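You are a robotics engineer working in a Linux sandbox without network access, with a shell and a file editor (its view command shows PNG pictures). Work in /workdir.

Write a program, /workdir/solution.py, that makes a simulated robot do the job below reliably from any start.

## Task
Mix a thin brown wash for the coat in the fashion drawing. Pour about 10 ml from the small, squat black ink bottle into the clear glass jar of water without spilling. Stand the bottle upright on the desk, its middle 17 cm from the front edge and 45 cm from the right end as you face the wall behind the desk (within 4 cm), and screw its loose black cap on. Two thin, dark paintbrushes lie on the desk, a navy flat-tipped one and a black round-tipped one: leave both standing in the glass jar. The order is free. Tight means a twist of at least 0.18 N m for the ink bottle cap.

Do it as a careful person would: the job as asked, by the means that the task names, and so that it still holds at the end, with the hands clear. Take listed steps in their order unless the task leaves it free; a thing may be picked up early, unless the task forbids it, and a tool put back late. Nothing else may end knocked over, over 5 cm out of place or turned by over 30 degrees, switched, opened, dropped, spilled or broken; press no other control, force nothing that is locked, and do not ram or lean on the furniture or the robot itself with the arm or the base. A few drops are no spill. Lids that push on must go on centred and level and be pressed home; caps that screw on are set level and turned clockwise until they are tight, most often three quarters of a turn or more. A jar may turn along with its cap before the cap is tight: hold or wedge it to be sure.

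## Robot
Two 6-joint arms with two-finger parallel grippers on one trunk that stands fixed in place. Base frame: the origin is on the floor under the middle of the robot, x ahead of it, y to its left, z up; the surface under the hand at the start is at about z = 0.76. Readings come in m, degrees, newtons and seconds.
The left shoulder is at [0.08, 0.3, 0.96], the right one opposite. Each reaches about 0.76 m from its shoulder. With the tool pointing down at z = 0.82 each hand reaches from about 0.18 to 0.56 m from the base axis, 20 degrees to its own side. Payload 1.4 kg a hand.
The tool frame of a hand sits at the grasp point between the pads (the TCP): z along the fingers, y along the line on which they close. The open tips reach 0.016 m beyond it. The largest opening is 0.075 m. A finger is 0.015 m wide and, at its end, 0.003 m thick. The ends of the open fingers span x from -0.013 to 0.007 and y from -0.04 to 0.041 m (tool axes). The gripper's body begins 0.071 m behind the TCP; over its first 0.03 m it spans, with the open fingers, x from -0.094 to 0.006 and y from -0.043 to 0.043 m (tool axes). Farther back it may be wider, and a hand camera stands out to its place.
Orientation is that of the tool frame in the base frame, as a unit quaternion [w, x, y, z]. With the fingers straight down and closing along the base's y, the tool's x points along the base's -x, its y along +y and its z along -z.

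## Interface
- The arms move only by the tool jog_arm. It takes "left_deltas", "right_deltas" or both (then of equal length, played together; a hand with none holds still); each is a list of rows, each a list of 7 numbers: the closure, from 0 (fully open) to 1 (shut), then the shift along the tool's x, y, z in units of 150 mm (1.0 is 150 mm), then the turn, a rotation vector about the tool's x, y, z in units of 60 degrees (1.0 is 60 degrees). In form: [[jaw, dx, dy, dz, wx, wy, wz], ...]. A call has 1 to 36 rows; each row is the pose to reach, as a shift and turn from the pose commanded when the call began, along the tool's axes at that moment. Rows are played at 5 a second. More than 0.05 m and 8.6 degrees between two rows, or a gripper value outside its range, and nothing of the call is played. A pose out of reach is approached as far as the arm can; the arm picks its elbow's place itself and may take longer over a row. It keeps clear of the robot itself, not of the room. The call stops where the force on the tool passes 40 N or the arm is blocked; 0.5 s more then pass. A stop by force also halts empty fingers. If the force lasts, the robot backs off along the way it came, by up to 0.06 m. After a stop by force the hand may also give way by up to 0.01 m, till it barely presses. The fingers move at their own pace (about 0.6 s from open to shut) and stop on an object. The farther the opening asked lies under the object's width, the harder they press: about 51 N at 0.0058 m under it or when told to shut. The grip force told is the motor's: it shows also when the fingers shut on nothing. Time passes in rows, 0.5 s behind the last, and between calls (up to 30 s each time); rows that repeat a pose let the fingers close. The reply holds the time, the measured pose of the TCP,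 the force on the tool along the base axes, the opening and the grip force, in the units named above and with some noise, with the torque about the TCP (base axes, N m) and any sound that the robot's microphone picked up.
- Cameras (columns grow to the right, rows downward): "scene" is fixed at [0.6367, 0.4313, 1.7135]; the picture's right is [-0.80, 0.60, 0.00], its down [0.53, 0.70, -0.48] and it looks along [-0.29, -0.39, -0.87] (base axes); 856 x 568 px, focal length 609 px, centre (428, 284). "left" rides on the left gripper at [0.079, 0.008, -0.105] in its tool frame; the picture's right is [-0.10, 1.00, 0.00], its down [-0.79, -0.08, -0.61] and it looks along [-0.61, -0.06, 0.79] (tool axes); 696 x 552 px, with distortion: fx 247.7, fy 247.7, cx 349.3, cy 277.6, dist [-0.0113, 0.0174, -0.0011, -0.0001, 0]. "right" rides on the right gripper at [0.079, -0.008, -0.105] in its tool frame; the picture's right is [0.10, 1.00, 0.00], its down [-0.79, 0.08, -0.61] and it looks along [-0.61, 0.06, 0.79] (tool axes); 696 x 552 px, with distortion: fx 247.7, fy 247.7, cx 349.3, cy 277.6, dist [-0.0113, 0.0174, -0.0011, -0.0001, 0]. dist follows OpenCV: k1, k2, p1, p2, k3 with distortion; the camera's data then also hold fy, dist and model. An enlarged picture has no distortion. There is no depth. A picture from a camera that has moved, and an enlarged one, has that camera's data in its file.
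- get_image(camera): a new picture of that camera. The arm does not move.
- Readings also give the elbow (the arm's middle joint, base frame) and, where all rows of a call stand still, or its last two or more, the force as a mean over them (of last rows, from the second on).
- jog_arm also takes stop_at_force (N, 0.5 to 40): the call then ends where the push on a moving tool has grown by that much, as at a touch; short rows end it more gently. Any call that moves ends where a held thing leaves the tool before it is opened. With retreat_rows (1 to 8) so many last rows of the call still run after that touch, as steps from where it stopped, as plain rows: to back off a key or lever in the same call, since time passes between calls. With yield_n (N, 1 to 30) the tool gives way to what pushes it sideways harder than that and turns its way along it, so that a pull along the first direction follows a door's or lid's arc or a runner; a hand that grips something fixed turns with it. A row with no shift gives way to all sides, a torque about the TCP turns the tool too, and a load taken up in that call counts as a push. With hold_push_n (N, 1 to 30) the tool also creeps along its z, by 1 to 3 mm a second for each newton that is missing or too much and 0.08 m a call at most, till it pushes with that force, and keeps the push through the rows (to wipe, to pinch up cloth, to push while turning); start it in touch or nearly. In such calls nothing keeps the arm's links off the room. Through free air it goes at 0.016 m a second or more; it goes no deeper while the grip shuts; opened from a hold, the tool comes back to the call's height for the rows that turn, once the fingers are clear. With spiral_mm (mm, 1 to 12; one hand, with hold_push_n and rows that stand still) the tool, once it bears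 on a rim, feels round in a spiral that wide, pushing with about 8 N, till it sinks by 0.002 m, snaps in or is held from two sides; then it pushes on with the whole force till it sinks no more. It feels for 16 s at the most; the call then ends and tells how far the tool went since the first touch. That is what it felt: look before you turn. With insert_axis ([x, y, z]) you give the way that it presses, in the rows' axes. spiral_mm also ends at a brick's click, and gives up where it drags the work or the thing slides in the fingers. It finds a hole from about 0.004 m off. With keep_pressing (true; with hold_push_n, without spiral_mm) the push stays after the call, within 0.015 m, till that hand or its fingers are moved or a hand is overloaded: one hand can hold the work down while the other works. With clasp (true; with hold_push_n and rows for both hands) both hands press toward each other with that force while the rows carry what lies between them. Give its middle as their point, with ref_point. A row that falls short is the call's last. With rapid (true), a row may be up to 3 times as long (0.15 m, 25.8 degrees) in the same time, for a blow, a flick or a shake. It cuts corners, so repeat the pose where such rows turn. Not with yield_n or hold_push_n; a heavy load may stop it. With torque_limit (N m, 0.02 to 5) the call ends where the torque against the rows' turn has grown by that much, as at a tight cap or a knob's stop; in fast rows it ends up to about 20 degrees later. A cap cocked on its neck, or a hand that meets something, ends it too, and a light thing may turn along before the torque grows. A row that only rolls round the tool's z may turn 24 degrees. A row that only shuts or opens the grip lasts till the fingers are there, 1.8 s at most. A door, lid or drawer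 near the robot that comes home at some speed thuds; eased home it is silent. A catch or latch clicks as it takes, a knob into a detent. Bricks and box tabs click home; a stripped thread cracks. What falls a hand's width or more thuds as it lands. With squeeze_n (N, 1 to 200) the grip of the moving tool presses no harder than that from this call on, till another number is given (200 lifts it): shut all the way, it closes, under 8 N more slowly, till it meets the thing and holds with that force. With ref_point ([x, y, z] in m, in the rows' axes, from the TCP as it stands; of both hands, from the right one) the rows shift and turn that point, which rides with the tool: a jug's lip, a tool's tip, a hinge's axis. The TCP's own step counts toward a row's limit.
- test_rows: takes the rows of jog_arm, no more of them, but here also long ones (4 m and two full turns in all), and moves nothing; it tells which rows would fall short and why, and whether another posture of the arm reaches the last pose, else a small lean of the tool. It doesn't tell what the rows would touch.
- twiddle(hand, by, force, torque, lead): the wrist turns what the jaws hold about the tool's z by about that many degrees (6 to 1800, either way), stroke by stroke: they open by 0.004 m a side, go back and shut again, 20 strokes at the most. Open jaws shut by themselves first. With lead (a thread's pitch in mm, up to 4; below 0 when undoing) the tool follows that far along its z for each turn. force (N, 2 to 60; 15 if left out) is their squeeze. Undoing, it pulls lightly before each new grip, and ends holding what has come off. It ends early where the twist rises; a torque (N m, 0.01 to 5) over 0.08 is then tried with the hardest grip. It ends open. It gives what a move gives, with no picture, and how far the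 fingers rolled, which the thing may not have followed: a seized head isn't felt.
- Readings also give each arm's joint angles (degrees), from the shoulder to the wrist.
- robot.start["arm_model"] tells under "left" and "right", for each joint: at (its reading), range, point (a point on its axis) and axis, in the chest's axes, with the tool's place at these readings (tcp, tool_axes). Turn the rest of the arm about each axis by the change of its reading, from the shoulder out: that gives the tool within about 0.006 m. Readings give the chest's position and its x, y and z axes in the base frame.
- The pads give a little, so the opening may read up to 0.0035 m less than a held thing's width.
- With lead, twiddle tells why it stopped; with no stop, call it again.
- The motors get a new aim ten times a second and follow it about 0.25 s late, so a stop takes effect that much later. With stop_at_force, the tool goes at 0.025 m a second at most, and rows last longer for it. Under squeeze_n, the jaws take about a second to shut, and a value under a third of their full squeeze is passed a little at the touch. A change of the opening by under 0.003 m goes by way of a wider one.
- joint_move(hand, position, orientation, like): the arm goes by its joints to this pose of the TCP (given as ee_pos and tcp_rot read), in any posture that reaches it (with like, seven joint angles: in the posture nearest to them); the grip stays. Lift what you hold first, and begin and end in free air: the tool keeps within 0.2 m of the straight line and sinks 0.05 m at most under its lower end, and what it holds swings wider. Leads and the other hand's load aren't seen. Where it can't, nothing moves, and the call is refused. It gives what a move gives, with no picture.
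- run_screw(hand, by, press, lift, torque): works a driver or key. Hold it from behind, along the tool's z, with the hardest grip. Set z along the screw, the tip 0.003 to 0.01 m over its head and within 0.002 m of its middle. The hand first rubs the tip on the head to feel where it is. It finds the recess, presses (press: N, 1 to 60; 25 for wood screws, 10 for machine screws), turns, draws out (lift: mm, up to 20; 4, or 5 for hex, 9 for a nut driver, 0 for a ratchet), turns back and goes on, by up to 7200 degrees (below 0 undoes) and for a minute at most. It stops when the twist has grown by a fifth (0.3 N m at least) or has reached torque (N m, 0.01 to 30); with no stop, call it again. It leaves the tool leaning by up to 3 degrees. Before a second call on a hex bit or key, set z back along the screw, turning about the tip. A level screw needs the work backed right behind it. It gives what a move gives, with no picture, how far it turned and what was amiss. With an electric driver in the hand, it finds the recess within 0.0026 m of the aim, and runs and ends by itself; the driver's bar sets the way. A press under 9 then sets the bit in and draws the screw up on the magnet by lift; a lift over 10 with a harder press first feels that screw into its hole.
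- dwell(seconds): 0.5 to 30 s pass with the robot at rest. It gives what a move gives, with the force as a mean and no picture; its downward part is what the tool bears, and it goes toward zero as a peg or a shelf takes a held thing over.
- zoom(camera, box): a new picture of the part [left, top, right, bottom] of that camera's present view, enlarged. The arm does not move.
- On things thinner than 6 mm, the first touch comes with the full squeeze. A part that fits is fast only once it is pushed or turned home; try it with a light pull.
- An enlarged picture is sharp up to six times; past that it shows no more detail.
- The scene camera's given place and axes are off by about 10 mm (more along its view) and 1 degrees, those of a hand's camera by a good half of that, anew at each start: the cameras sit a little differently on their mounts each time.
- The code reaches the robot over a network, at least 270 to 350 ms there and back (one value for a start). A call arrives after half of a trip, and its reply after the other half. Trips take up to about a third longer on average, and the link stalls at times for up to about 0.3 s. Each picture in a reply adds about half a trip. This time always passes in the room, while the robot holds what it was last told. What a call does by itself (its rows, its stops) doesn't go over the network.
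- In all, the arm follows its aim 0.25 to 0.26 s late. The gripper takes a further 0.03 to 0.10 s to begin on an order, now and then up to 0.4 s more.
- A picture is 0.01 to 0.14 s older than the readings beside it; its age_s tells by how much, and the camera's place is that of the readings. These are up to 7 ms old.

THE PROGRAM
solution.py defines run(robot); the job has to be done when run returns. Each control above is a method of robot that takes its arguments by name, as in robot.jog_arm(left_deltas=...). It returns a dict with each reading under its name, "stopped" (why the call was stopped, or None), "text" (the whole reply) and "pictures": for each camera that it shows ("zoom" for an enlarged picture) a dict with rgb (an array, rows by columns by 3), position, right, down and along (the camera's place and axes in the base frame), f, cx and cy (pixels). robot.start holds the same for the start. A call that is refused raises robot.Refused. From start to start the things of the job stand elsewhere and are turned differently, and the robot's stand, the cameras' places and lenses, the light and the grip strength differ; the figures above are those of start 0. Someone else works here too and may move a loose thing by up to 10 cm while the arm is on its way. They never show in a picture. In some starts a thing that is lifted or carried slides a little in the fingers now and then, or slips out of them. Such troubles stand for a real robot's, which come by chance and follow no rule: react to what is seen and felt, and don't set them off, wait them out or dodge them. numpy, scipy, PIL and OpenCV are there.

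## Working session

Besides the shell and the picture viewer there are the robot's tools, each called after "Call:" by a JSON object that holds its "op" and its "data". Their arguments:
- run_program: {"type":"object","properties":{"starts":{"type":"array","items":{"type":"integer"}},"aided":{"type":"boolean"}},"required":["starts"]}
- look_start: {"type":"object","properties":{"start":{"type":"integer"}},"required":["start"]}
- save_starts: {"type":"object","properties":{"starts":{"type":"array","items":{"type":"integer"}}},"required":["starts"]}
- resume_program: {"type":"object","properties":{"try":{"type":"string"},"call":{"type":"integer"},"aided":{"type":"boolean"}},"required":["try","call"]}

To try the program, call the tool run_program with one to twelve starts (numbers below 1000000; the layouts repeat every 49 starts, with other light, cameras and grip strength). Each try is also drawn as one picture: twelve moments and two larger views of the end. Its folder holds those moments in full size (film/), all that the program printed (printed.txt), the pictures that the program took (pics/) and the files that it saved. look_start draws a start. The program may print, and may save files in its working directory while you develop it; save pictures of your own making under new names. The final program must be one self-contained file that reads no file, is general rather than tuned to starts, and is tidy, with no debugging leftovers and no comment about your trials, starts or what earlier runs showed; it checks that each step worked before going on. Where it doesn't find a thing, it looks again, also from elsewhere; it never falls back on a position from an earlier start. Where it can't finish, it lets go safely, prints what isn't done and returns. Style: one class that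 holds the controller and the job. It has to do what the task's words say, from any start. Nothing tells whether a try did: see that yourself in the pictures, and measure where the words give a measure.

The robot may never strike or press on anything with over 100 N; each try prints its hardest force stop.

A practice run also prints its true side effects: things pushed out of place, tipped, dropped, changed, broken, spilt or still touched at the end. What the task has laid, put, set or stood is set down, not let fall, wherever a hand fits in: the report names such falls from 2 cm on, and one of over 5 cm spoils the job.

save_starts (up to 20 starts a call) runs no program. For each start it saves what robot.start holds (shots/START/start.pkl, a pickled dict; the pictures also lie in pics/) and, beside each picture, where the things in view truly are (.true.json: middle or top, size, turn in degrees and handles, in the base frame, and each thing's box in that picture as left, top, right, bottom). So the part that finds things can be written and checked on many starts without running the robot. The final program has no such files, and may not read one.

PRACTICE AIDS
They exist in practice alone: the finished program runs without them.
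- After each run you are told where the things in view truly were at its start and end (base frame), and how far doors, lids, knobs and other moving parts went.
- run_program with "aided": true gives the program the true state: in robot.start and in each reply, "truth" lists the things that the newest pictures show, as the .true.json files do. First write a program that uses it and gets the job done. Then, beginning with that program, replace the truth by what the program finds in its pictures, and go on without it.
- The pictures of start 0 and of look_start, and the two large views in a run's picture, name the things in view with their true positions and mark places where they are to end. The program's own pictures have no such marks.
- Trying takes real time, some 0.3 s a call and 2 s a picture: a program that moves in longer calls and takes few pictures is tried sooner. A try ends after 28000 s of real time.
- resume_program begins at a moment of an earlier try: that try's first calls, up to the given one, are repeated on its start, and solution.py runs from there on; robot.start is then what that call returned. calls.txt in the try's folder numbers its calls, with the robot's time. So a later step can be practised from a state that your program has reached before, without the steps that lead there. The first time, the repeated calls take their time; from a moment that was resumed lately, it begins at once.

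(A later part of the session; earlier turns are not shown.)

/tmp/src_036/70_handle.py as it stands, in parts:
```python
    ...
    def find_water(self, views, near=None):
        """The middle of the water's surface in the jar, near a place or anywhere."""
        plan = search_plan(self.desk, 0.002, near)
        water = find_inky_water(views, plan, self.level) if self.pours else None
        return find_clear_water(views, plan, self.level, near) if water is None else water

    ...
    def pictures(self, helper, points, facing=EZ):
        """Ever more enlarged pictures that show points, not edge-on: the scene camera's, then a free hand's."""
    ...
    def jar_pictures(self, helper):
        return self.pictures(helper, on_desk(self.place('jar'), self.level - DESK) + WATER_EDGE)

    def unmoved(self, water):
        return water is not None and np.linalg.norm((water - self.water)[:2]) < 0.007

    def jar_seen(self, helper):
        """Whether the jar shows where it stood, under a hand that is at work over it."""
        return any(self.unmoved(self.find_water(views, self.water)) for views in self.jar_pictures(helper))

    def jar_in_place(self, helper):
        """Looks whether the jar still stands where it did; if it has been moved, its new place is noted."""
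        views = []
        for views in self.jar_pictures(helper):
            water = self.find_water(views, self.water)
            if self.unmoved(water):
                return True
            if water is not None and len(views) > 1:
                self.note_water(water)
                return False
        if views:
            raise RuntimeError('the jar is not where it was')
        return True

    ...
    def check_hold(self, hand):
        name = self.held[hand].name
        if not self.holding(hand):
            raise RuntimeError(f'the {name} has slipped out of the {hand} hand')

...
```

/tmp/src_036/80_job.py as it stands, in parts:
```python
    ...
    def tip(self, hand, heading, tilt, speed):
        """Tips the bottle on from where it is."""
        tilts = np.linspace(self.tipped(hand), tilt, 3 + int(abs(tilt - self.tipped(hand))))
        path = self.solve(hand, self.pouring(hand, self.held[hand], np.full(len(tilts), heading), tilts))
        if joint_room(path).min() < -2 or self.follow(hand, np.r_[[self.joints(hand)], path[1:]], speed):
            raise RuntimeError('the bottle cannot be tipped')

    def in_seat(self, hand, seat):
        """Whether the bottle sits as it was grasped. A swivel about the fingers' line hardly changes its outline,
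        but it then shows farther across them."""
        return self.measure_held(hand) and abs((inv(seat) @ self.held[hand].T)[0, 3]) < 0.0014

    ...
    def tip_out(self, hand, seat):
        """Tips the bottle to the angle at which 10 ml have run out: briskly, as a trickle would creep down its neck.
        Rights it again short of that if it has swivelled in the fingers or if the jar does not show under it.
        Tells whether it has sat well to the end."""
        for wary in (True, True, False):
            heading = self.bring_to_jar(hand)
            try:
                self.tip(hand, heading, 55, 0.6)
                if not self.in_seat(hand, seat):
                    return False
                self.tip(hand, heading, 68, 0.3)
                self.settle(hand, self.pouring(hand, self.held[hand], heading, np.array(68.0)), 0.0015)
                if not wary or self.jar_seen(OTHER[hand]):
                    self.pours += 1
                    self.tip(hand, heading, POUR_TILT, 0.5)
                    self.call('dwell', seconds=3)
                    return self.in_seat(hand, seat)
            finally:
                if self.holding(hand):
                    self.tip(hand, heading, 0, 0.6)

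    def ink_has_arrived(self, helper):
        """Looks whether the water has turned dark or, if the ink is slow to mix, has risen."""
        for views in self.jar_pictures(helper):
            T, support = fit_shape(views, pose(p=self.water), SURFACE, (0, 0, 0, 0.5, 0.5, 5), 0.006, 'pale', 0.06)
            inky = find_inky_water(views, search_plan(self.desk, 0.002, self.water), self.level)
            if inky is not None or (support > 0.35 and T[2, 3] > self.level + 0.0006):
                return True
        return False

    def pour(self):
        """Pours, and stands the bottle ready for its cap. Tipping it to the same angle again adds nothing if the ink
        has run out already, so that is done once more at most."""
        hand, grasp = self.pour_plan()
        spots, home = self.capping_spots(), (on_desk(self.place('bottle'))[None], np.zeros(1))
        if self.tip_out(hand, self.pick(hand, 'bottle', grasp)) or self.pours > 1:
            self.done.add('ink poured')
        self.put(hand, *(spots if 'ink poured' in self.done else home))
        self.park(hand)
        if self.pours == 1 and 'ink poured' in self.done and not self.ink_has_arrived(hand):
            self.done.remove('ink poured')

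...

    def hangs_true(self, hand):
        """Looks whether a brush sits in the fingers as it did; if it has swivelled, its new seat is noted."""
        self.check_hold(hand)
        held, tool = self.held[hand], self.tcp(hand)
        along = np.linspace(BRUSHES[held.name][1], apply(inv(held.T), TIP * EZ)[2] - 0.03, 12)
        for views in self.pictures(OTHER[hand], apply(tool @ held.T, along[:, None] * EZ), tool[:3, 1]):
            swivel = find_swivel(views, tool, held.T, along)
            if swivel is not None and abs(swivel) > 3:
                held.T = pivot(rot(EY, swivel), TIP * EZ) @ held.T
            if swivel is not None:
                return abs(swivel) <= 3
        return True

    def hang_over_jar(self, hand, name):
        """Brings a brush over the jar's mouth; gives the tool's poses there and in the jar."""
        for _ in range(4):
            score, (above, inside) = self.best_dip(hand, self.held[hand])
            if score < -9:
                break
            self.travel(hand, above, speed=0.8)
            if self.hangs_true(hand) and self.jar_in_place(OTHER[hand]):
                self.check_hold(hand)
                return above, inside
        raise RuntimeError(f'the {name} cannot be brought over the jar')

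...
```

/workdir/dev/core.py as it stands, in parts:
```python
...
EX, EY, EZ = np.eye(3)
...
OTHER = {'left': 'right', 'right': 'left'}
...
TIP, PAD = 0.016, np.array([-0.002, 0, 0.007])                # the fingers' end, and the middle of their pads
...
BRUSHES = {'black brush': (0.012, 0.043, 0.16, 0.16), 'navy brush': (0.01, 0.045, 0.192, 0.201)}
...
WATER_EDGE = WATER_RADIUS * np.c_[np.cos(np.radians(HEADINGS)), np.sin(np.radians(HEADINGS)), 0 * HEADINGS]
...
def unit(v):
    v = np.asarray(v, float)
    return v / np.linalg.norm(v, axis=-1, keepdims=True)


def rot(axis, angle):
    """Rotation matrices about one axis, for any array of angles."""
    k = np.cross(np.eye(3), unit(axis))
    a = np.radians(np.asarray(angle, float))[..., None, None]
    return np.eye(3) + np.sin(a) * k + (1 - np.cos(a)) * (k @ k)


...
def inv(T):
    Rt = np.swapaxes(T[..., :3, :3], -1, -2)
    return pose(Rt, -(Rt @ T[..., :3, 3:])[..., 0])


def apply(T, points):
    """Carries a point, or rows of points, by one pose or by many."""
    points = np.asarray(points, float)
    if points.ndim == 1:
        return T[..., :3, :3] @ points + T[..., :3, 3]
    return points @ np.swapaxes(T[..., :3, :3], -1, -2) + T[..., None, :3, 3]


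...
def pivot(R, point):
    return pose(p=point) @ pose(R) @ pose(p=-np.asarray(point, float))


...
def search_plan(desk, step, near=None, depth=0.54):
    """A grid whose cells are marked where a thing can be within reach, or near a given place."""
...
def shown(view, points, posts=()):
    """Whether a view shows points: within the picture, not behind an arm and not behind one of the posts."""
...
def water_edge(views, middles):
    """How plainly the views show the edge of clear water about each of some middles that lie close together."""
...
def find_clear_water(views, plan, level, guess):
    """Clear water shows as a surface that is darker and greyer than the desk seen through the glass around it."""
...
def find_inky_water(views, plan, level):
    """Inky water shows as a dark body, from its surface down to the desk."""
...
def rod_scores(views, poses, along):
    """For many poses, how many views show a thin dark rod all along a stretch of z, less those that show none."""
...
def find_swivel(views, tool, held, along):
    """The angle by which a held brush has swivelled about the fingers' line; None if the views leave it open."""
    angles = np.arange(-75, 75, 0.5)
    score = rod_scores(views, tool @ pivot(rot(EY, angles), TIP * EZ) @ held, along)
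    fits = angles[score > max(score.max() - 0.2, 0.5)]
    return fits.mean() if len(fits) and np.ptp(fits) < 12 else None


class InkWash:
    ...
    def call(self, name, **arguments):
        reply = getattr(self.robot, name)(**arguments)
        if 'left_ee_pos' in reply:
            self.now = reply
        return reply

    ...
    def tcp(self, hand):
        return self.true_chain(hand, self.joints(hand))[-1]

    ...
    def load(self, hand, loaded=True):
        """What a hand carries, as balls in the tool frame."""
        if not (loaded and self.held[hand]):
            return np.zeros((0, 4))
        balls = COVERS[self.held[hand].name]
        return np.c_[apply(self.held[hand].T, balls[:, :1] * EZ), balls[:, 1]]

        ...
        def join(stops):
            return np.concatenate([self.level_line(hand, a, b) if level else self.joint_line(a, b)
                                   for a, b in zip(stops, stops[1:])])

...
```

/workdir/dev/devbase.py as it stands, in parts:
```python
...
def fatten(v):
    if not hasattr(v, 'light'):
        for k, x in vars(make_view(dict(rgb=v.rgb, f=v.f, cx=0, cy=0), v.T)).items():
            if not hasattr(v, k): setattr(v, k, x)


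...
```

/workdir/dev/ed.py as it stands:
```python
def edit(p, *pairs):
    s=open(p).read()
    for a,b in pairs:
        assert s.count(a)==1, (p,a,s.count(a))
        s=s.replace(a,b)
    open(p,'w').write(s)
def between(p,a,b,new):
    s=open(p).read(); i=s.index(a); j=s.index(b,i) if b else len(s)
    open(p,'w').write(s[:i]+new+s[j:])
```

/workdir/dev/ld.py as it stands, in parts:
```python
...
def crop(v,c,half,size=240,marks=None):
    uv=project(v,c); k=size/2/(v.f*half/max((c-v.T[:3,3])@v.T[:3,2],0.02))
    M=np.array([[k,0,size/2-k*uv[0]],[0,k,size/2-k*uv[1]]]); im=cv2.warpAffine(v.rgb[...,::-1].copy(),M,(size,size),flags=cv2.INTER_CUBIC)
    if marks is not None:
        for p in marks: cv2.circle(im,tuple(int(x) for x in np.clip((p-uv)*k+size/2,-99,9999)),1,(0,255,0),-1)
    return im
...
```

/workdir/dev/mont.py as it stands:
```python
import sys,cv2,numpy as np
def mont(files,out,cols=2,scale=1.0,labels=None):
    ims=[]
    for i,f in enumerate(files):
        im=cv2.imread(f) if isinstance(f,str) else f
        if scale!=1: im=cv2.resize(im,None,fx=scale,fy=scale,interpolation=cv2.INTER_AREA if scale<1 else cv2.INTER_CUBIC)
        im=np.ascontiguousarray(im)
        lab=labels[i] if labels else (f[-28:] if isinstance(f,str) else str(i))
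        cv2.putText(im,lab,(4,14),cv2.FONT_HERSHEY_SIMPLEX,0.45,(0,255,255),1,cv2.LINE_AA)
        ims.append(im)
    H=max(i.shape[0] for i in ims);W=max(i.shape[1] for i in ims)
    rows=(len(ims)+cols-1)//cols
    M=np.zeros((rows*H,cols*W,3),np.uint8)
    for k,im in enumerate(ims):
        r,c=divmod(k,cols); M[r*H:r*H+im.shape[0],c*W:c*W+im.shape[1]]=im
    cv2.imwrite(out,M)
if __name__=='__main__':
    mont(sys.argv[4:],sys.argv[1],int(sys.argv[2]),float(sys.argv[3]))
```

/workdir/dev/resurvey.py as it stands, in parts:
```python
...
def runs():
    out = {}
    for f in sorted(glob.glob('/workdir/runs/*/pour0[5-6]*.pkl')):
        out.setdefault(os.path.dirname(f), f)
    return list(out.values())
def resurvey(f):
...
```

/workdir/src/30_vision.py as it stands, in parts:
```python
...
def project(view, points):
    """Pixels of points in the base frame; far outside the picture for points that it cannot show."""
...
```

```bash
cd /workdir/dev; export OMP_NUM_THREADS=1; cat > t64.py <<'EOF'
from resurvey import *
import core, time
real = core.best_place; got = []
def spy(fits, needed): got[:] = fits; return real(fits, needed)
core.best_place = spy
waters = pickle.load(open('/tmp/waters.pkl', 'rb')); g = np.random.default_rng(0)
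def trial(tag, views, desk, W):
    line = []
    for d in (0, 0.015, 0.04, 0.09):
        guess = W + d * rot(EZ, g.uniform(0, 360))[:, 0]
        w = core.find_clear_water(views, search_plan(desk, 0.002, guess), W[2], guess)
        false = max([v for T, v in got if np.linalg.norm((T[:3, 3] - W)[:2]) > 0.006], default=0)
        line.append('%s %.2f/%.2f' % ('None' if w is None else '%4.1f' % (1000 * np.linalg.norm(w - W)), max(v for T, v in got), false))
    print(tag, 'steep %.2f' % unit(views[0].T[:3, 3] - W)[2], ' | '.join(line), flush=True)
for f in sorted(glob.glob('/workdir/runs/03[56]*/jar*.pkl')):
    views, near, desk, level, pours = pickle.load(open(f, 'rb'))
    if pours: continue
    fatten(views[-1]); W = [w for k, w in waters.items() if os.path.dirname(k) == os.path.dirname(f)][0]
    trial(f.split('start')[1], views[-1:], desk, W)
for f in runs()[1:]:
    s, job, views, jar = resurvey(f); W = waters[f]
    vs = [v for v in views if not v.hand and shown(v, W + WATER_EDGE).mean() > 0.7]
    if vs: trial('scene %d' % s, vs[:1], job.desk, W)
EOF
timeout 570 python3 t64.py
```

```text
153/jar091.pkl steep 0.44  1.0 0.92/0.00 |  1.1 0.92/0.00 |  1.0 0.93/0.23 |  1.0 0.92/0.25
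153/jar096.pkl steep 0.58  1.6 0.94/0.38 |  1.5 0.94/0.38 |  1.5 0.94/0.39 |  1.5 0.94/0.39
156/jar111.pkl steep 0.59  1.9 0.95/0.33 |  1.9 0.95/0.33 |  1.9 0.95/0.31 |  1.9 0.95/0.12
156/jar116.pkl steep 0.59  2.2 0.94/0.37 |  2.2 0.94/0.35 |  2.2 0.94/0.39 |  2.2 0.94/0.11
166/jar095.pkl steep 0.61  1.3 0.94/0.00 |  1.2 0.94/0.42 |  1.2 0.94/0.53 |  1.2 0.94/0.39
166/jar100.pkl steep 0.59  1.5 0.94/0.00 |  1.5 0.94/0.19 |  1.4 0.94/0.00 |  1.5 0.94/0.28
167/jar094.pkl steep 0.59  1.3 0.94/0.00 |  1.2 0.93/0.00 |  1.4 0.94/0.23 |  1.3 0.93/0.48
167/jar099.pkl steep 0.49  0.2 0.95/0.39 |  0.2 0.95/0.44 |  0.3 0.95/0.35 |  0.2 0.95/0.44
179/jar086.pkl steep 0.40  1.1 0.94/0.16 |  1.1 0.94/0.23 |  1.2 0.94/0.14 |  1.2 0.94/0.23
179/jar091.pkl steep 0.39  0.2 0.45/0.05 |  0.2 0.45/0.16 | None 0.19/0.19 | None 0.33/0.33
182/jar090.pkl steep 0.63  2.2 0.94/0.00 |  2.2 0.94/0.00 |  2.2 0.94/0.00 |  2.2 0.94/0.43
182/jar095.pkl steep 0.37  0.4 0.86/0.46 |  0.4 0.86/0.49 |  0.4 0.85/0.54 |  0.4 0.85/0.43
194/jar084.pkl steep 0.60  0.8 0.94/0.00 |  0.8 0.94/0.00 |  0.8 0.94/0.24 |  0.8 0.94/0.17
194/jar089.pkl steep 0.59  0.0 0.93/0.00 |  0.0 0.93/0.00 |  0.0 0.93/0.00 |  0.1 0.93/0.08
248/jar252.pkl steep 0.66  1.2 0.92/0.00 |  1.2 0.92/0.00 |  1.2 0.92/0.25 |  1.2 0.92/0.51
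248/jar257.pkl steep 0.52  0.4 0.83/0.31 |  0.4 0.83/0.30 |  0.4 0.83/0.32 |  0.4 0.83/0.13
273/jar121.pkl steep 0.64  0.6 0.95/0.00 |  0.7 0.95/0.00 |  0.7 0.95/0.25 |  0.6 0.95/0.14
274/jar121.pkl steep 0.61  1.3 0.87/0.37 |  1.3 0.86/0.38 |  1.2 0.86/0.33 |  1.4 0.87/0.37
281/jar088.pkl steep 0.62  0.8 0.94/0.27 |  0.8 0.94/0.19 |  0.8 0.94/0.24 |  0.8 0.93/0.14
281/jar093.pkl steep 0.66  0.3 0.93/0.21 |  0.3 0.93/0.21 |  0.4 0.93/0.25 |  0.3 0.93/0.20
281/jar108.pkl steep 0.65  0.4 0.89/0.00 |  0.5 0.89/0.00 |  0.5 0.89/0.21 |  0.4 0.89/0.00
281/jar113.pkl steep 0.40  2.5 0.54/0.33 |  2.6 0.54/0.27 |  2.6 0.54/0.33 |  2.7 0.54/0.33
285/jar089.pkl steep 0.67  1.4 0.94/0.41 |  0.4 0.94/0.42 |  0.4 0.94/0.44 |  1.3 0.94/0.41
286/jar131.pkl steep 0.41  1.6 0.84/0.43 |  1.5 0.84/0.44 |  2.9 0.49/0.42 | None 0.33/0.33
287/jar086.pkl steep 0.63  1.2 0.92/0.00 |  1.2 0.92/0.00 |  1.2 0.92/0.00 |  1.1 0.91/0.10
scene 1 steep 0.84  0.2 0.71/0.13 |  0.2 0.72/0.10 |  0.2 0.72/0.46 |  0.2 0.72/0.37
scene 2 steep 0.75  0.0 0.94/0.23 |  0.1 0.94/0.22 |  0.1 0.94/0.29 |  0.0 0.94/0.24
scene 23 steep 0.76  0.1 0.92/0.00 |  0.1 0.92/0.00 |  0.1 0.92/0.00 |  0.1 0.92/0.25
scene 4 steep 0.92  0.1 0.94/0.00 |  0.1 0.94/0.00 |  0.1 0.94/0.32 |  0.1 0.94/0.12
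scene 43 steep 0.81  0.3 0.81/0.00 |  0.2 0.81/0.00 |  0.2 0.81/0.48 |  0.2 0.80/0.16
scene 5 steep 0.68  0.2 0.63/0.60 |  0.2 0.63/0.60 |  0.1 0.64/0.60 |  0.1 0.63/0.60
scene 50 steep 0.90  0.1 0.93/0.01 |  0.1 0.92/0.26 |  0.1 0.93/0.00 |  0.1 0.92/0.68
scene 51 steep 0.86  0.1 0.81/0.17 |  0.1 0.81/0.19 |  0.1 0.81/0.17 |  0.1 0.81/0.24
scene 59 steep 0.87  0.1 0.91/0.23 |  0.1 0.91/0.36 |  0.1 0.91/0.35 |  0.1 0.91/0.37
scene 72 steep 0.73  0.1 0.94/0.63 |  0.1 0.94/0.62 |  0.1 0.94/0.63 |  0.1 0.94/0.63
scene 74 steep 0.73  0.1 0.94/0.55 |  0.1 0.94/0.61 |  0.1 0.94/0.60 |  0.1 0.94/0.60
scene 81 steep 0.80  0.1 0.85/0.00 |  0.1 0.85/0.00 |  0.2 0.86/0.54 |  0.0 0.85/0.13
scene 96 steep 0.80  0.1 0.82/0.20 |  0.0 0.82/0.21 |  0.1 0.82/0.54 |  0.1 0.82/0.21
scene 102 steep 0.75  0.0 0.84/0.00 |  0.0 0.84/0.00 |  0.0 0.84/0.24 |  0.0 0.84/0.20
scene 103 steep 0.87  0.1 0.84/0.00 |  0.1 0.83/0.00 |  0.1 0.86/0.00 |  0.1 0.84/0.64
scene 113 steep 0.84  0.0 0.70/0.00 |  0.1 0.70/0.00 |  0.1 0.70/0.19 |  0.1 0.68/0.14
scene 126 steep 0.59  0.3 0.78/0.46 |  0.3 0.78/0.47 |  0.4 0.79/0.47 |  0.4 0.79/0.47
scene 130 steep 0.80  0.2 0.60/0.09 |  0.4 0.59/0.21 |  0.4 0.59/0.27 |  0.5 0.59/0.32
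scene 141 steep 0.55 None 0.39/0.34 |  2.0 0.67/0.35 | None 0.38/0.31 | None 0.39/0.39
scene 159 steep 0.88  0.6 0.91/0.00 |  0.5 0.91/0.00 |  0.6 0.91/0.55 |  0.6 0.91/0.10
scene 165 steep 0.75  0.1 0.94/0.00 |  0.1 0.94/0.00 |  0.1 0.94/0.00 |  0.1 0.94/0.11
scene 166 steep 0.88  0.1 0.90/0.11 |  0.1 0.91/0.04 |  0.1 0.91/0.11 |  0.1 0.90/0.11
scene 178 steep 0.84  0.2 0.67/0.00 |  0.2 0.67/0.00 |  0.2 0.67/0.25 | 33.4 0.57/0.57
scene 188 steep 0.84  0.1 0.80/0.00 |  0.1 0.80/0.00 |  0.2 0.81/0.53 |  0.1 0.81/0.04
scene 192 steep 0.84  0.1 0.72/0.44 |  0.1 0.75/0.43 |  0.1 0.74/0.57 |  0.1 0.72/0.42
scene 193 steep 0.74  0.1 0.92/0.59 |  0.1 0.91/0.60 |  0.1 0.94/0.60 |  0.1 0.93/0.59
scene 153 steep 0.72  0.1 0.94/0.16 |  0.1 0.94/0.18 |  0.1 0.94/0.19 |  0.1 0.94/0.22
scene 156 steep 0.69  0.1 0.64/0.50 |  1.0 0.70/0.55 |  0.1 0.63/0.52 | 55.0 0.50/0.50
scene 166 steep 0.88  0.0 0.90/0.08 |  0.0 0.90/0.04 |  0.0 0.91/0.58 |  0.2 0.92/0.08
scene 167 steep 0.74  0.1 0.89/0.60 |  0.1 0.89/0.60 |  0.0 0.90/0.60 |  0.1 0.89/0.22
scene 179 steep 0.84  0.4 0.81/0.00 |  0.4 0.81/0.00 |  0.4 0.81/0.24 |  0.4 0.81/0.25
scene 182 steep 0.76  0.0 0.94/0.20 |  0.1 0.94/0.19 |  0.1 0.94/0.25 |  0.0 0.94/0.19
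scene 194 steep 0.89  0.0 0.88/0.11 |  0.0 0.88/0.10 |  0.0 0.88/0.32 |  0.0 0.88/0.31
scene 248 steep 0.89  0.0 0.82/0.00 |  0.0 0.82/0.00 |  0.0 0.82/0.52 |  0.1 0.81/0.19
scene 273 steep 0.75  0.2 0.93/0.58 |  0.2 0.94/0.57 |  0.2 0.94/0.61 |  0.3 0.91/0.61
scene 274 steep 0.64  0.3 0.67/0.00 |  0.2 0.69/0.00 |  0.3 0.70/0.44 |  0.2 0.69/0.11
scene 281 steep 0.89  0.1 0.83/0.00 |  0.2 0.80/0.00 |  0.2 0.79/0.31 |  0.1 0.86/0.10
scene 285 steep 0.67  0.1 0.84/0.55 |  0.1 0.81/0.55 |  0.1 0.81/0.55 |  0.2 0.77/0.55
scene 286 steep 0.82  0.3 0.74/0.00 |  0.2 0.75/0.00 |  0.4 0.73/0.25 |  0.4 0.73/0.19
scene 287 steep 0.87  0.0 0.93/0.00 |  0.3 0.94/0.00 |  0.0 0.93/0.29 |  0.0 0.93/0.12
```

```bash
cd /workdir && sed -n 118,143p runs/036_start274/printed.txt | cut -c1-240; grep -n "" runs/036_start286/printed.txt | sed -n '/stand_brush navy/,+12p' | cut -c1-200; python3 dev/mont.py view/m274.png 3 0.6 runs/036_start274/c3[23]*navy* runs/036_start274/c391*navy*; ls runs/036_start274/pics | tail -130 | grep png | tr '\n' ' '
```

```text
[282 587s] jar [None] [-0.9  0.8 -0. ] [([-1.0, 1.0], 0.46)] steep [0.64] shown [1.0] 
[285 592s] close left black brush  sup 0.79 [-0.  -0.7 -0.4] [-0.3 -0.  -0. ] at [0.301 0.122 0.762] tilt 90.0 
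[291 602s] press 2.5 [0.2, -0.2, 2.5] M [0.05, 0.02, 0.01] z 16.6
[292 605s] shut left 0.0026 33.8 tip z 0.3
[292 605s] hold left black brush 0.0026 33.8 lean 0 F [-1.8, 1.2, 2.2]
[293 606s] press 0 [-1.9, -0.3, -0.3] M [0.01, -0.06, 0.04] z 2.9
[297 622s] > observe right
[302 636s] swivel ['right'] 1.5 best 0.99 at 2.0 open 0.0023 believed [ 0.456 -0.097  0.967] tilt 7 
[303 636s] jar [None] [-0.7  0.8 -0. ] [([-1.0, 1.0], 0.51)] steep [0.64] shown [1.0] 
[305 640s] jar [None] [-3.7  3.7  0. ] [([-4.0, 4.0], 0.69)] steep [0.64] shown [1.0] 
[305 640s] jar seen True
[305 640s] > let_go left
[308 653s] > observe right
[311 660s] > observe right
[316 672s] standing black brush True tilt 20
DUMP stand_brush316 after call 316 t 672.4
[316 672s] > stand_brush navy brush
[316 672s] > pick left navy brush
[317 672s] jar [None] [-0.5  0.4  0. ] [([-1.0, 0.0], 0.66)] steep [0.64] shown [1.0] 
[322 687s] close left navy brush  sup 0.72 [-0.  -1.2 -1.4] [ 0.2 -0.   0. ] at [ 0.456 -0.008  0.762] tilt 90.0 
[334 702s] UNSETTLED left 2.9 [-0.1  0.7 -2.8] q [-59.6  65.2  47.8  62.8   0.5  75.3] lead [ 0.  -1.1  0.4 -0.6  0.1  0.1] F [-2.7, 6.3, -0.8] time_s: 702.5
[335 704s] press 2.5 [2.0, -2.3, -0.4] M [0.02, -0.01, 0.04] z 16.6
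[336 707s] shut left 0.0 12.0 tip z 0.2
[337 708s] hold left navy brush 0.0172 0.2 lean 1 F [-2.5, 5.0, -1.1]
Traceback (most recent call last):
  File "solution.py", line 1747, in pick
147:[359 737s] > stand_brush navy brush
148:[359 737s] > pick left navy brush
149:[360 737s] jar [None] [-1.7  1.6  0. ] [([-2.0, 2.0], 0.49)] steep [0.82] shown [1.0] 
150:[367 754s] close left navy brush  sup 0.74 [-0.   1.7 -0. ] [-0. -0. -0.] at [ 0.456 -0.013  0.762] tilt 90.0 
151:[375 766s] UNSETTLED left 2.0 [-0.2  0.2  2. ] q [-62.3  66.6  45.5  63.6  -0.7  74.7] lead [ 0.   0.3  0.9 -0.2 -0.2  0.2] F [0.5, -1.3, 0.6] time_s: 765.8
152:[383 775s] UNSETTLED left 8.5 [-2.7  5.9 -5. ] q [-62.6  66.2  45.6  62.3  -0.7  74.9] lead [-0.   0.4  0.6 -0.1  0.   0.1] F [4.6, -6.5, -0.5] time_s: 774.7
153:[384 776s] press 2.5 [-6.3, 10.8, 0.6] M [-0.06, -0.09, -0.04] z 14.7
154:[385 779s] shut left 0.003 36.0 tip z -1.0
155:[385 779s] hold left navy brush 0.003 36.0 lean 0 F [-1.1, 1.8, 2.5]
156:[386 781s] press 0 [-2.1, 3.6, 0.9] M [-0.04, 0.0, 0.03] z 3.0
157:[389 790s] > observe right
158:[394 803s] swivel ['right'] 0.75 best 0.99 at 1.0 open 0.003 believed [ 0.488 -0.08   0.987] tilt 7 
159:[395 803s] jar [None] [-1.8  1.6  0. ] [([-2.0, 2.0], 0.54)] steep [0.82] shown [1.0] 
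203_zoom.png 205_zoom.png 225_right.png 226_zoom.png 233_zoom.png 246_zoom.png 247_zoom.png 250_right.png 251_zoom.png 255_left.png 256_zoom.png 262_zoom.png 291_zoom.png 295_zoom.png 298_right.png 299_zoom.png 302_zoom.png 311_zoom.png 315_zoom.png 323_zoom.png 325_zoom.png 327_left.png 328_zoom.png 341_zoom.png 345_right.png 346_zoom.png 348_zoom.png 350_zoom.png 356_right.png 360_right.png 362_zoom.png 363_zoom.png 367_left.png 368_zoom.png 389_zoom.png 390_zoom.png 391_zoom.png 392_zoom.png 393_zoom.png 394_zoom.png 397_left.png 400_left.png 404_left.png 407_left.png 410_left.png 414_right.png 417_right.png 421_right.png 424_right.png 427_right.png 431_right.png 435_right.png 437_zoom.png 438_zoom.png 440_left.png 441_zoom.png 464_zoom.png 467_right.png 468_zoom.png 470_zoom.png 473_zoom.png 480_right.png 483_right.png 485_zoom.png 486_zoom.png 
```

```bash
cd /workdir/dev; export OMP_NUM_THREADS=1; cat > t65.py <<'EOF'
from resurvey import *
import core, time
real = core.best_place; got = []
def spy(fits, needed): got[:] = fits; return real(fits, needed)
core.best_place = spy
waters = pickle.load(open('/tmp/waters.pkl', 'rb')); g = np.random.default_rng(0)
for f in sorted(glob.glob('/workdir/runs/03[56]*/jar*.pkl')):
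    views, near, desk, level, pours = pickle.load(open(f, 'rb'))
    if not pours: continue
    fatten(views[-1]); W = [w for k, w in waters.items() if os.path.dirname(k) == os.path.dirname(f)][0]; views = views[-1:]
    plan = search_plan(desk, 0.002, W)
    a = core.find_inky_water(views, plan, W[2]); sa = max([v for T, v in got], default=0)
    b = core.find_clear_water(views, plan, W[2], W); sb = max(v for T, v in got)
    print(f.split('start')[1], views[0].hand, 'steep %.2f' % unit(views[0].T[:3, 3] - W)[2], 'inky', None if a is None else np.round((a - W)[:2] * 1000, 1), '%.2f' % sa, 'clear', None if b is None else np.round((b - W)[:2] * 1000, 1), '%.2f' % sb, 'at truth %.2f' % water_edge(views, W[None])[0])
EOF
python3 t65.py
```

```text
248/jar436.pkl right steep 0.74 inky [-1.2  3.5] 0.49 clear [-1.9  2. ] 0.74 at truth 0.68
248/jar477.pkl None steep 0.89 inky [0.4 0.2] 0.34 clear [-0.4 -2.1] 0.81 at truth 0.83
273/jar309.pkl None steep 0.75 inky [ 0.2 -0.4] 0.64 clear [-5.  -0.5] 0.84 at truth 0.59
273/jar338.pkl None steep 0.75 inky [ 0.3 -0.2] 0.60 clear [-5.6 -0. ] 0.69 at truth 0.48
274/jar305.pkl None steep 0.64 inky [-2.8  2.9] 0.65 clear [-5.5  3.5] 0.67 at truth 0.50
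274/jar422.pkl None steep 0.64 inky [-2.9  3. ] 0.68 clear [-3.2  1.1] 0.45 at truth 0.41
281/jar177.pkl left steep 0.36 inky [-0.8 -3.5] 0.95 clear [114.  96.] 0.48 at truth 0.51
281/jar426.pkl right steep 0.74 inky [1.7 5.7] 0.58 clear [2.3 7.4] 0.84 at truth 0.79
281/jar431.pkl right steep 0.81 inky [ 2.2 -1.5] 0.42 clear [ 4.5 -1.9] 0.88 at truth 0.72
281/jar449.pkl right steep 0.81 inky [1.5 3. ] 0.39 clear [3.2 1.2] 0.91 at truth 0.78
281/jar454.pkl right steep 0.76 inky [5.5 0.2] 0.62 clear [5.8 2.9] 0.91 at truth 0.76
281/jar596.pkl None steep 0.89 inky [-2.4 -0.7] 0.33 clear [-3.9 -1.5] 0.95 at truth 0.83
285/jar134.pkl None steep 0.67 inky [-0.4  2. ] 0.47 clear [-0.8  2.1] 0.46 at truth 0.82
285/jar405.pkl None steep 0.67 inky [-0.4 -0.2] 0.74 clear [-2.9  1.4] 0.66 at truth 0.65
285/jar443.pkl None steep 0.67 inky [-0.4 -0.1] 0.78 clear [-1.8  2.1] 0.69 at truth 0.69
286/jar348.pkl None steep 0.82 inky [-1.8  1.9] 0.55 clear [-1.4  4. ] 0.67 at truth 0.70
286/jar398.pkl None steep 0.82 inky [-2.  2.] 0.50 clear [-3.4  3.1] 0.75 at truth 0.75
287/jar130.pkl left steep 0.71 inky [1.3 1.4] 0.49 clear [ 2.2 -0.5] 0.67 at truth 0.62
287/jar300.pkl None steep 0.87 inky [0.4 0. ] 0.38 clear [-1.7  0.5] 0.71 at truth 0.85
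287/jar355.pkl None steep 0.87 inky [ 0.4 -0. ] 0.35 clear [-3.1  0.6] 0.83 at truth 0.75
```

```bash
cd /workdir && python3 dev/mont.py view/m274.png 3 0.62 runs/036_start274/pics/363_zoom.png runs/036_start274/pics/367_left.png runs/036_start274/pics/368_zoom.png runs/036_start274/pics/389_zoom.png runs/036_start274/pics/390_zoom.png runs/036_start274/pics/393_zoom.png; sed -n 318,342p runs/036_start274/calls.txt
```

```text
318 684.4 s jog_arm
319 685.5 s jog_arm
320 686.9 s jog_arm
321 687.1 s get_image
322 688.0 s zoom
323 690.5 s jog_arm
324 691.5 s jog_arm
325 692.5 s jog_arm
326 693.5 s jog_arm
327 694.9 s jog_arm
328 695.9 s jog_arm
329 697.0 s jog_arm
330 698.0 s jog_arm
331 699.2 s jog_arm
332 700.4 s jog_arm
333 701.4 s jog_arm
334 702.5 s jog_arm
335 703.9 s jog_arm
336 706.7 s jog_arm
337 708.3 s jog_arm
338 709.4 s joint_move
339 711.6 s jog_arm
340 712.7 s joint_move
341 720.8 s jog_arm
342 721.1 s zoom
```

View /workdir/view/m274.png

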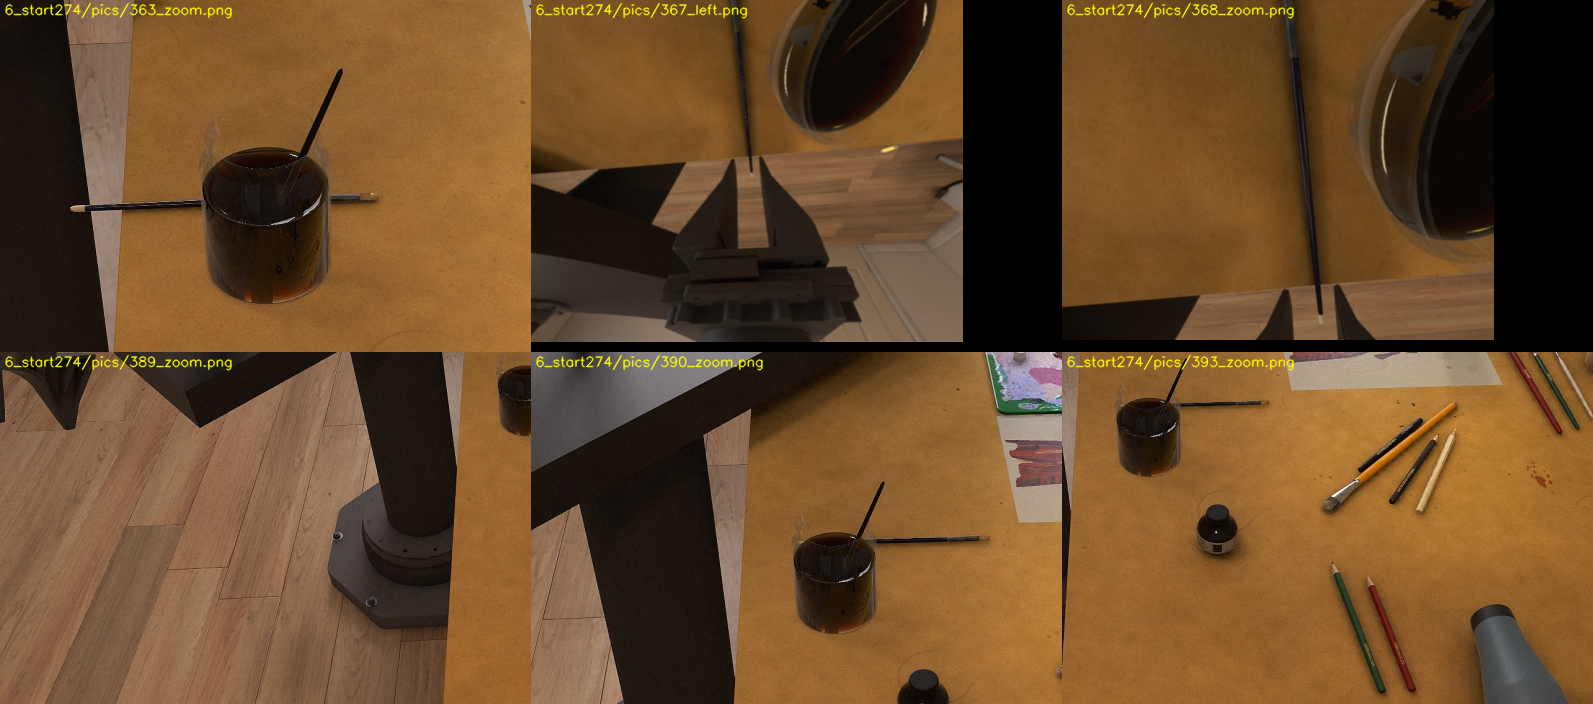

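```bash
cd /workdir && python3 - <<'EOF'
import sys; sys.path.insert(0,'dev')
from ed import *
edit('src/80_job.py',
 ("""                    self.call('dwell', seconds=3)
                    return self.in_seat(hand, seat)
""", """                    self.call('dwell', seconds=3)
                    self.tip(hand, heading, 55, 0.6)
                    return self.in_seat(hand, seat)
"""))
between('src/80_job.py', '    def ink_has_arrived', '    def pour(self)', '''    def ink_has_arrived(self, helper):
        """Looks whether the water has turned dark."""
        plan = search_plan(self.desk, 0.002, self.water)
        return any(find_inky_water(views, plan, self.level) is not None for views in self.jar_pictures(helper))

''')
between('src/80_job.py', '    def hangs_true', '    def hang_over_jar', '''    def hangs_true(self, hand):
        """Looks whether a brush sits in the fingers as it did. A swivel is checked from a second side, as another
        brush may be taken for this one; the new seat is then noted."""
        self.check_hold(hand)
        held, tool, swivel = self.held[hand], self.tcp(hand), 0
        along = np.linspace(BRUSHES[held.name][1], apply(inv(held.T), TIP * EZ)[2] - 0.03, 12)
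        for views in self.pictures(OTHER[hand], apply(tool @ held.T, along[:, None] * EZ), tool[:3, 1]):
            seen = find_swivel(views, tool, held.T, along)
            if seen is not None:
                swivel = seen if abs(seen) > 3 else 0
                if not swivel or len(views) > 1:
                    break
        held.T = pivot(rot(EY, swivel), TIP * EZ) @ held.T
        return not swivel

''')
edit('src/70_handle.py',
 ("""    def unmoved(self, water):
        return water is not None and np.linalg.norm((water - self.water)[:2]) < 0.007
""", """    def unmoved(self, water, tolerance):
        return water is not None and np.linalg.norm((water - self.water)[:2]) < tolerance
"""),
 ("self.unmoved(self.find_water(views, self.water))", "self.unmoved(self.find_water(views, self.water), 0.01)"),
 ("if self.unmoved(water):", "if self.unmoved(water, 0.007):"))
EOF
dev/mk.sh dev/full.py; awk 'length>120' src/*.py; cd dev; export OMP_NUM_THREADS=1; cat > t66.py <<'EOF'
from resurvey import *
for f in sorted(glob.glob('/workdir/runs/036_start281/swivel4[89]*.pkl')):
    views, tool, held, along = pickle.load(open(f, 'rb'))
    for v in views: fatten(v)
    a = np.arange(-40, 41, 4.0); print(f[-13:], np.round(rod_scores(views, tool @ pivot(rot(EY, a), TIP * EZ) @ held, along), 1))
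    P = apply(tool @ held, along[:, None] * EZ)
    cv2.imwrite('/tmp/sw%s.png' % f[-7:-4], crop(views[0], P.mean(0), 0.12, 400, project(views[0], P)))
EOF
python3 t66.py; cd ..; python3 dev/mont.py view/sw.png 4 0.9 /tmp/sw489.png /tmp/sw491.png /tmp/sw493.png /tmp/sw495.png
```

```text
built
swivel489.pkl [ 0.   0.   0.   0.   0.  -0.1 -0.6 -1.  -1.  -0.7  0.5 -0.8 -0.9 -0.2  0.3  0.7  0.7  0.1  0.  -0.3 -0.6]
swivel491.pkl [-1.  -1.  -1.  -1.   0.4  0.8 -1.  -1.  -1.  -1.  -1.  -1.  -1.  -1.  -1.  -1.  -1.  -1.  -1.  -1.  -1. ]
swivel493.pkl [ 0.   0.   0.   0.   0.   0.  -0.3 -1.  -1.  -0.8  0.5 -0.7 -1.  -0.6  0.3  0.6  0.7  0.4  0.  -0.1 -0.5]
swivel495.pkl [-1.  -1.  -1.  -0.9  0.7 -0.5 -1.  -1.  -1.  -1.  -1.  -1.  -1.  -1.  -1.  -1.  -1.  -1.  -1.  -1.  -1. ]
```

View /workdir/view/sw.png

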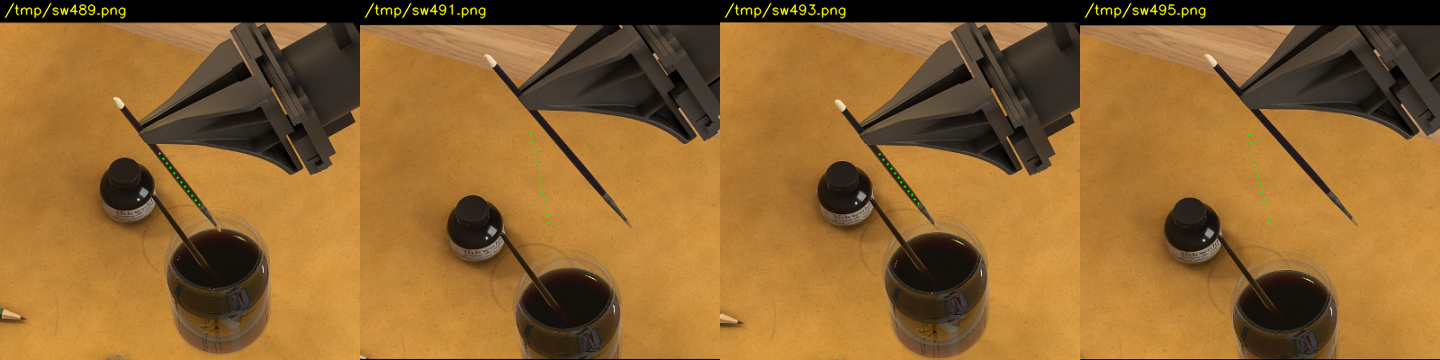

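```bash
cd /workdir && ls && cat dev/build.sh dev/mk.sh && wc -l src/* solution.py && cat dev/full.py
```

```text
__pycache__
dev
pics
runs
shots
solution.py
src
start0
view
#!/bin/bash
cd /workdir; cat src/[1-8]*.py ${1:-src/90_run.py} > solution.py; cat src/[1-8]*.py > dev/core.py; python3 -m py_compile solution.py && echo built
#!/bin/bash
cd /workdir; cat dev/devbase.py $1 > /tmp/tail.py; dev/build.sh /tmp/tail.py
    82 src/10_head.py
   263 src/20_geom.py
   200 src/30_vision.py
    38 src/40_find.py
   302 src/42_things.py
   341 src/50_control.py
   229 src/60_survey.py
   377 src/70_handle.py
   567 src/80_job.py
     4 src/90_run.py
  2646 solution.py
  5049 total

def run(robot):
    job = resumed(Talk, robot)[0] if robot.start['time_s'] > 1 else Talk(robot)
    job.t0, job.troubles = robot.start['time_s'], 0
    try: job.work()
    except Exception: traceback.print_exc(file=__import__('sys').stdout, limit=-2)
    job.say('END', job.done, np.round(apply(inv(job.desk), job.where['bottle'][:3, 3]), 3) if 'bottle' in job.where else None)
```

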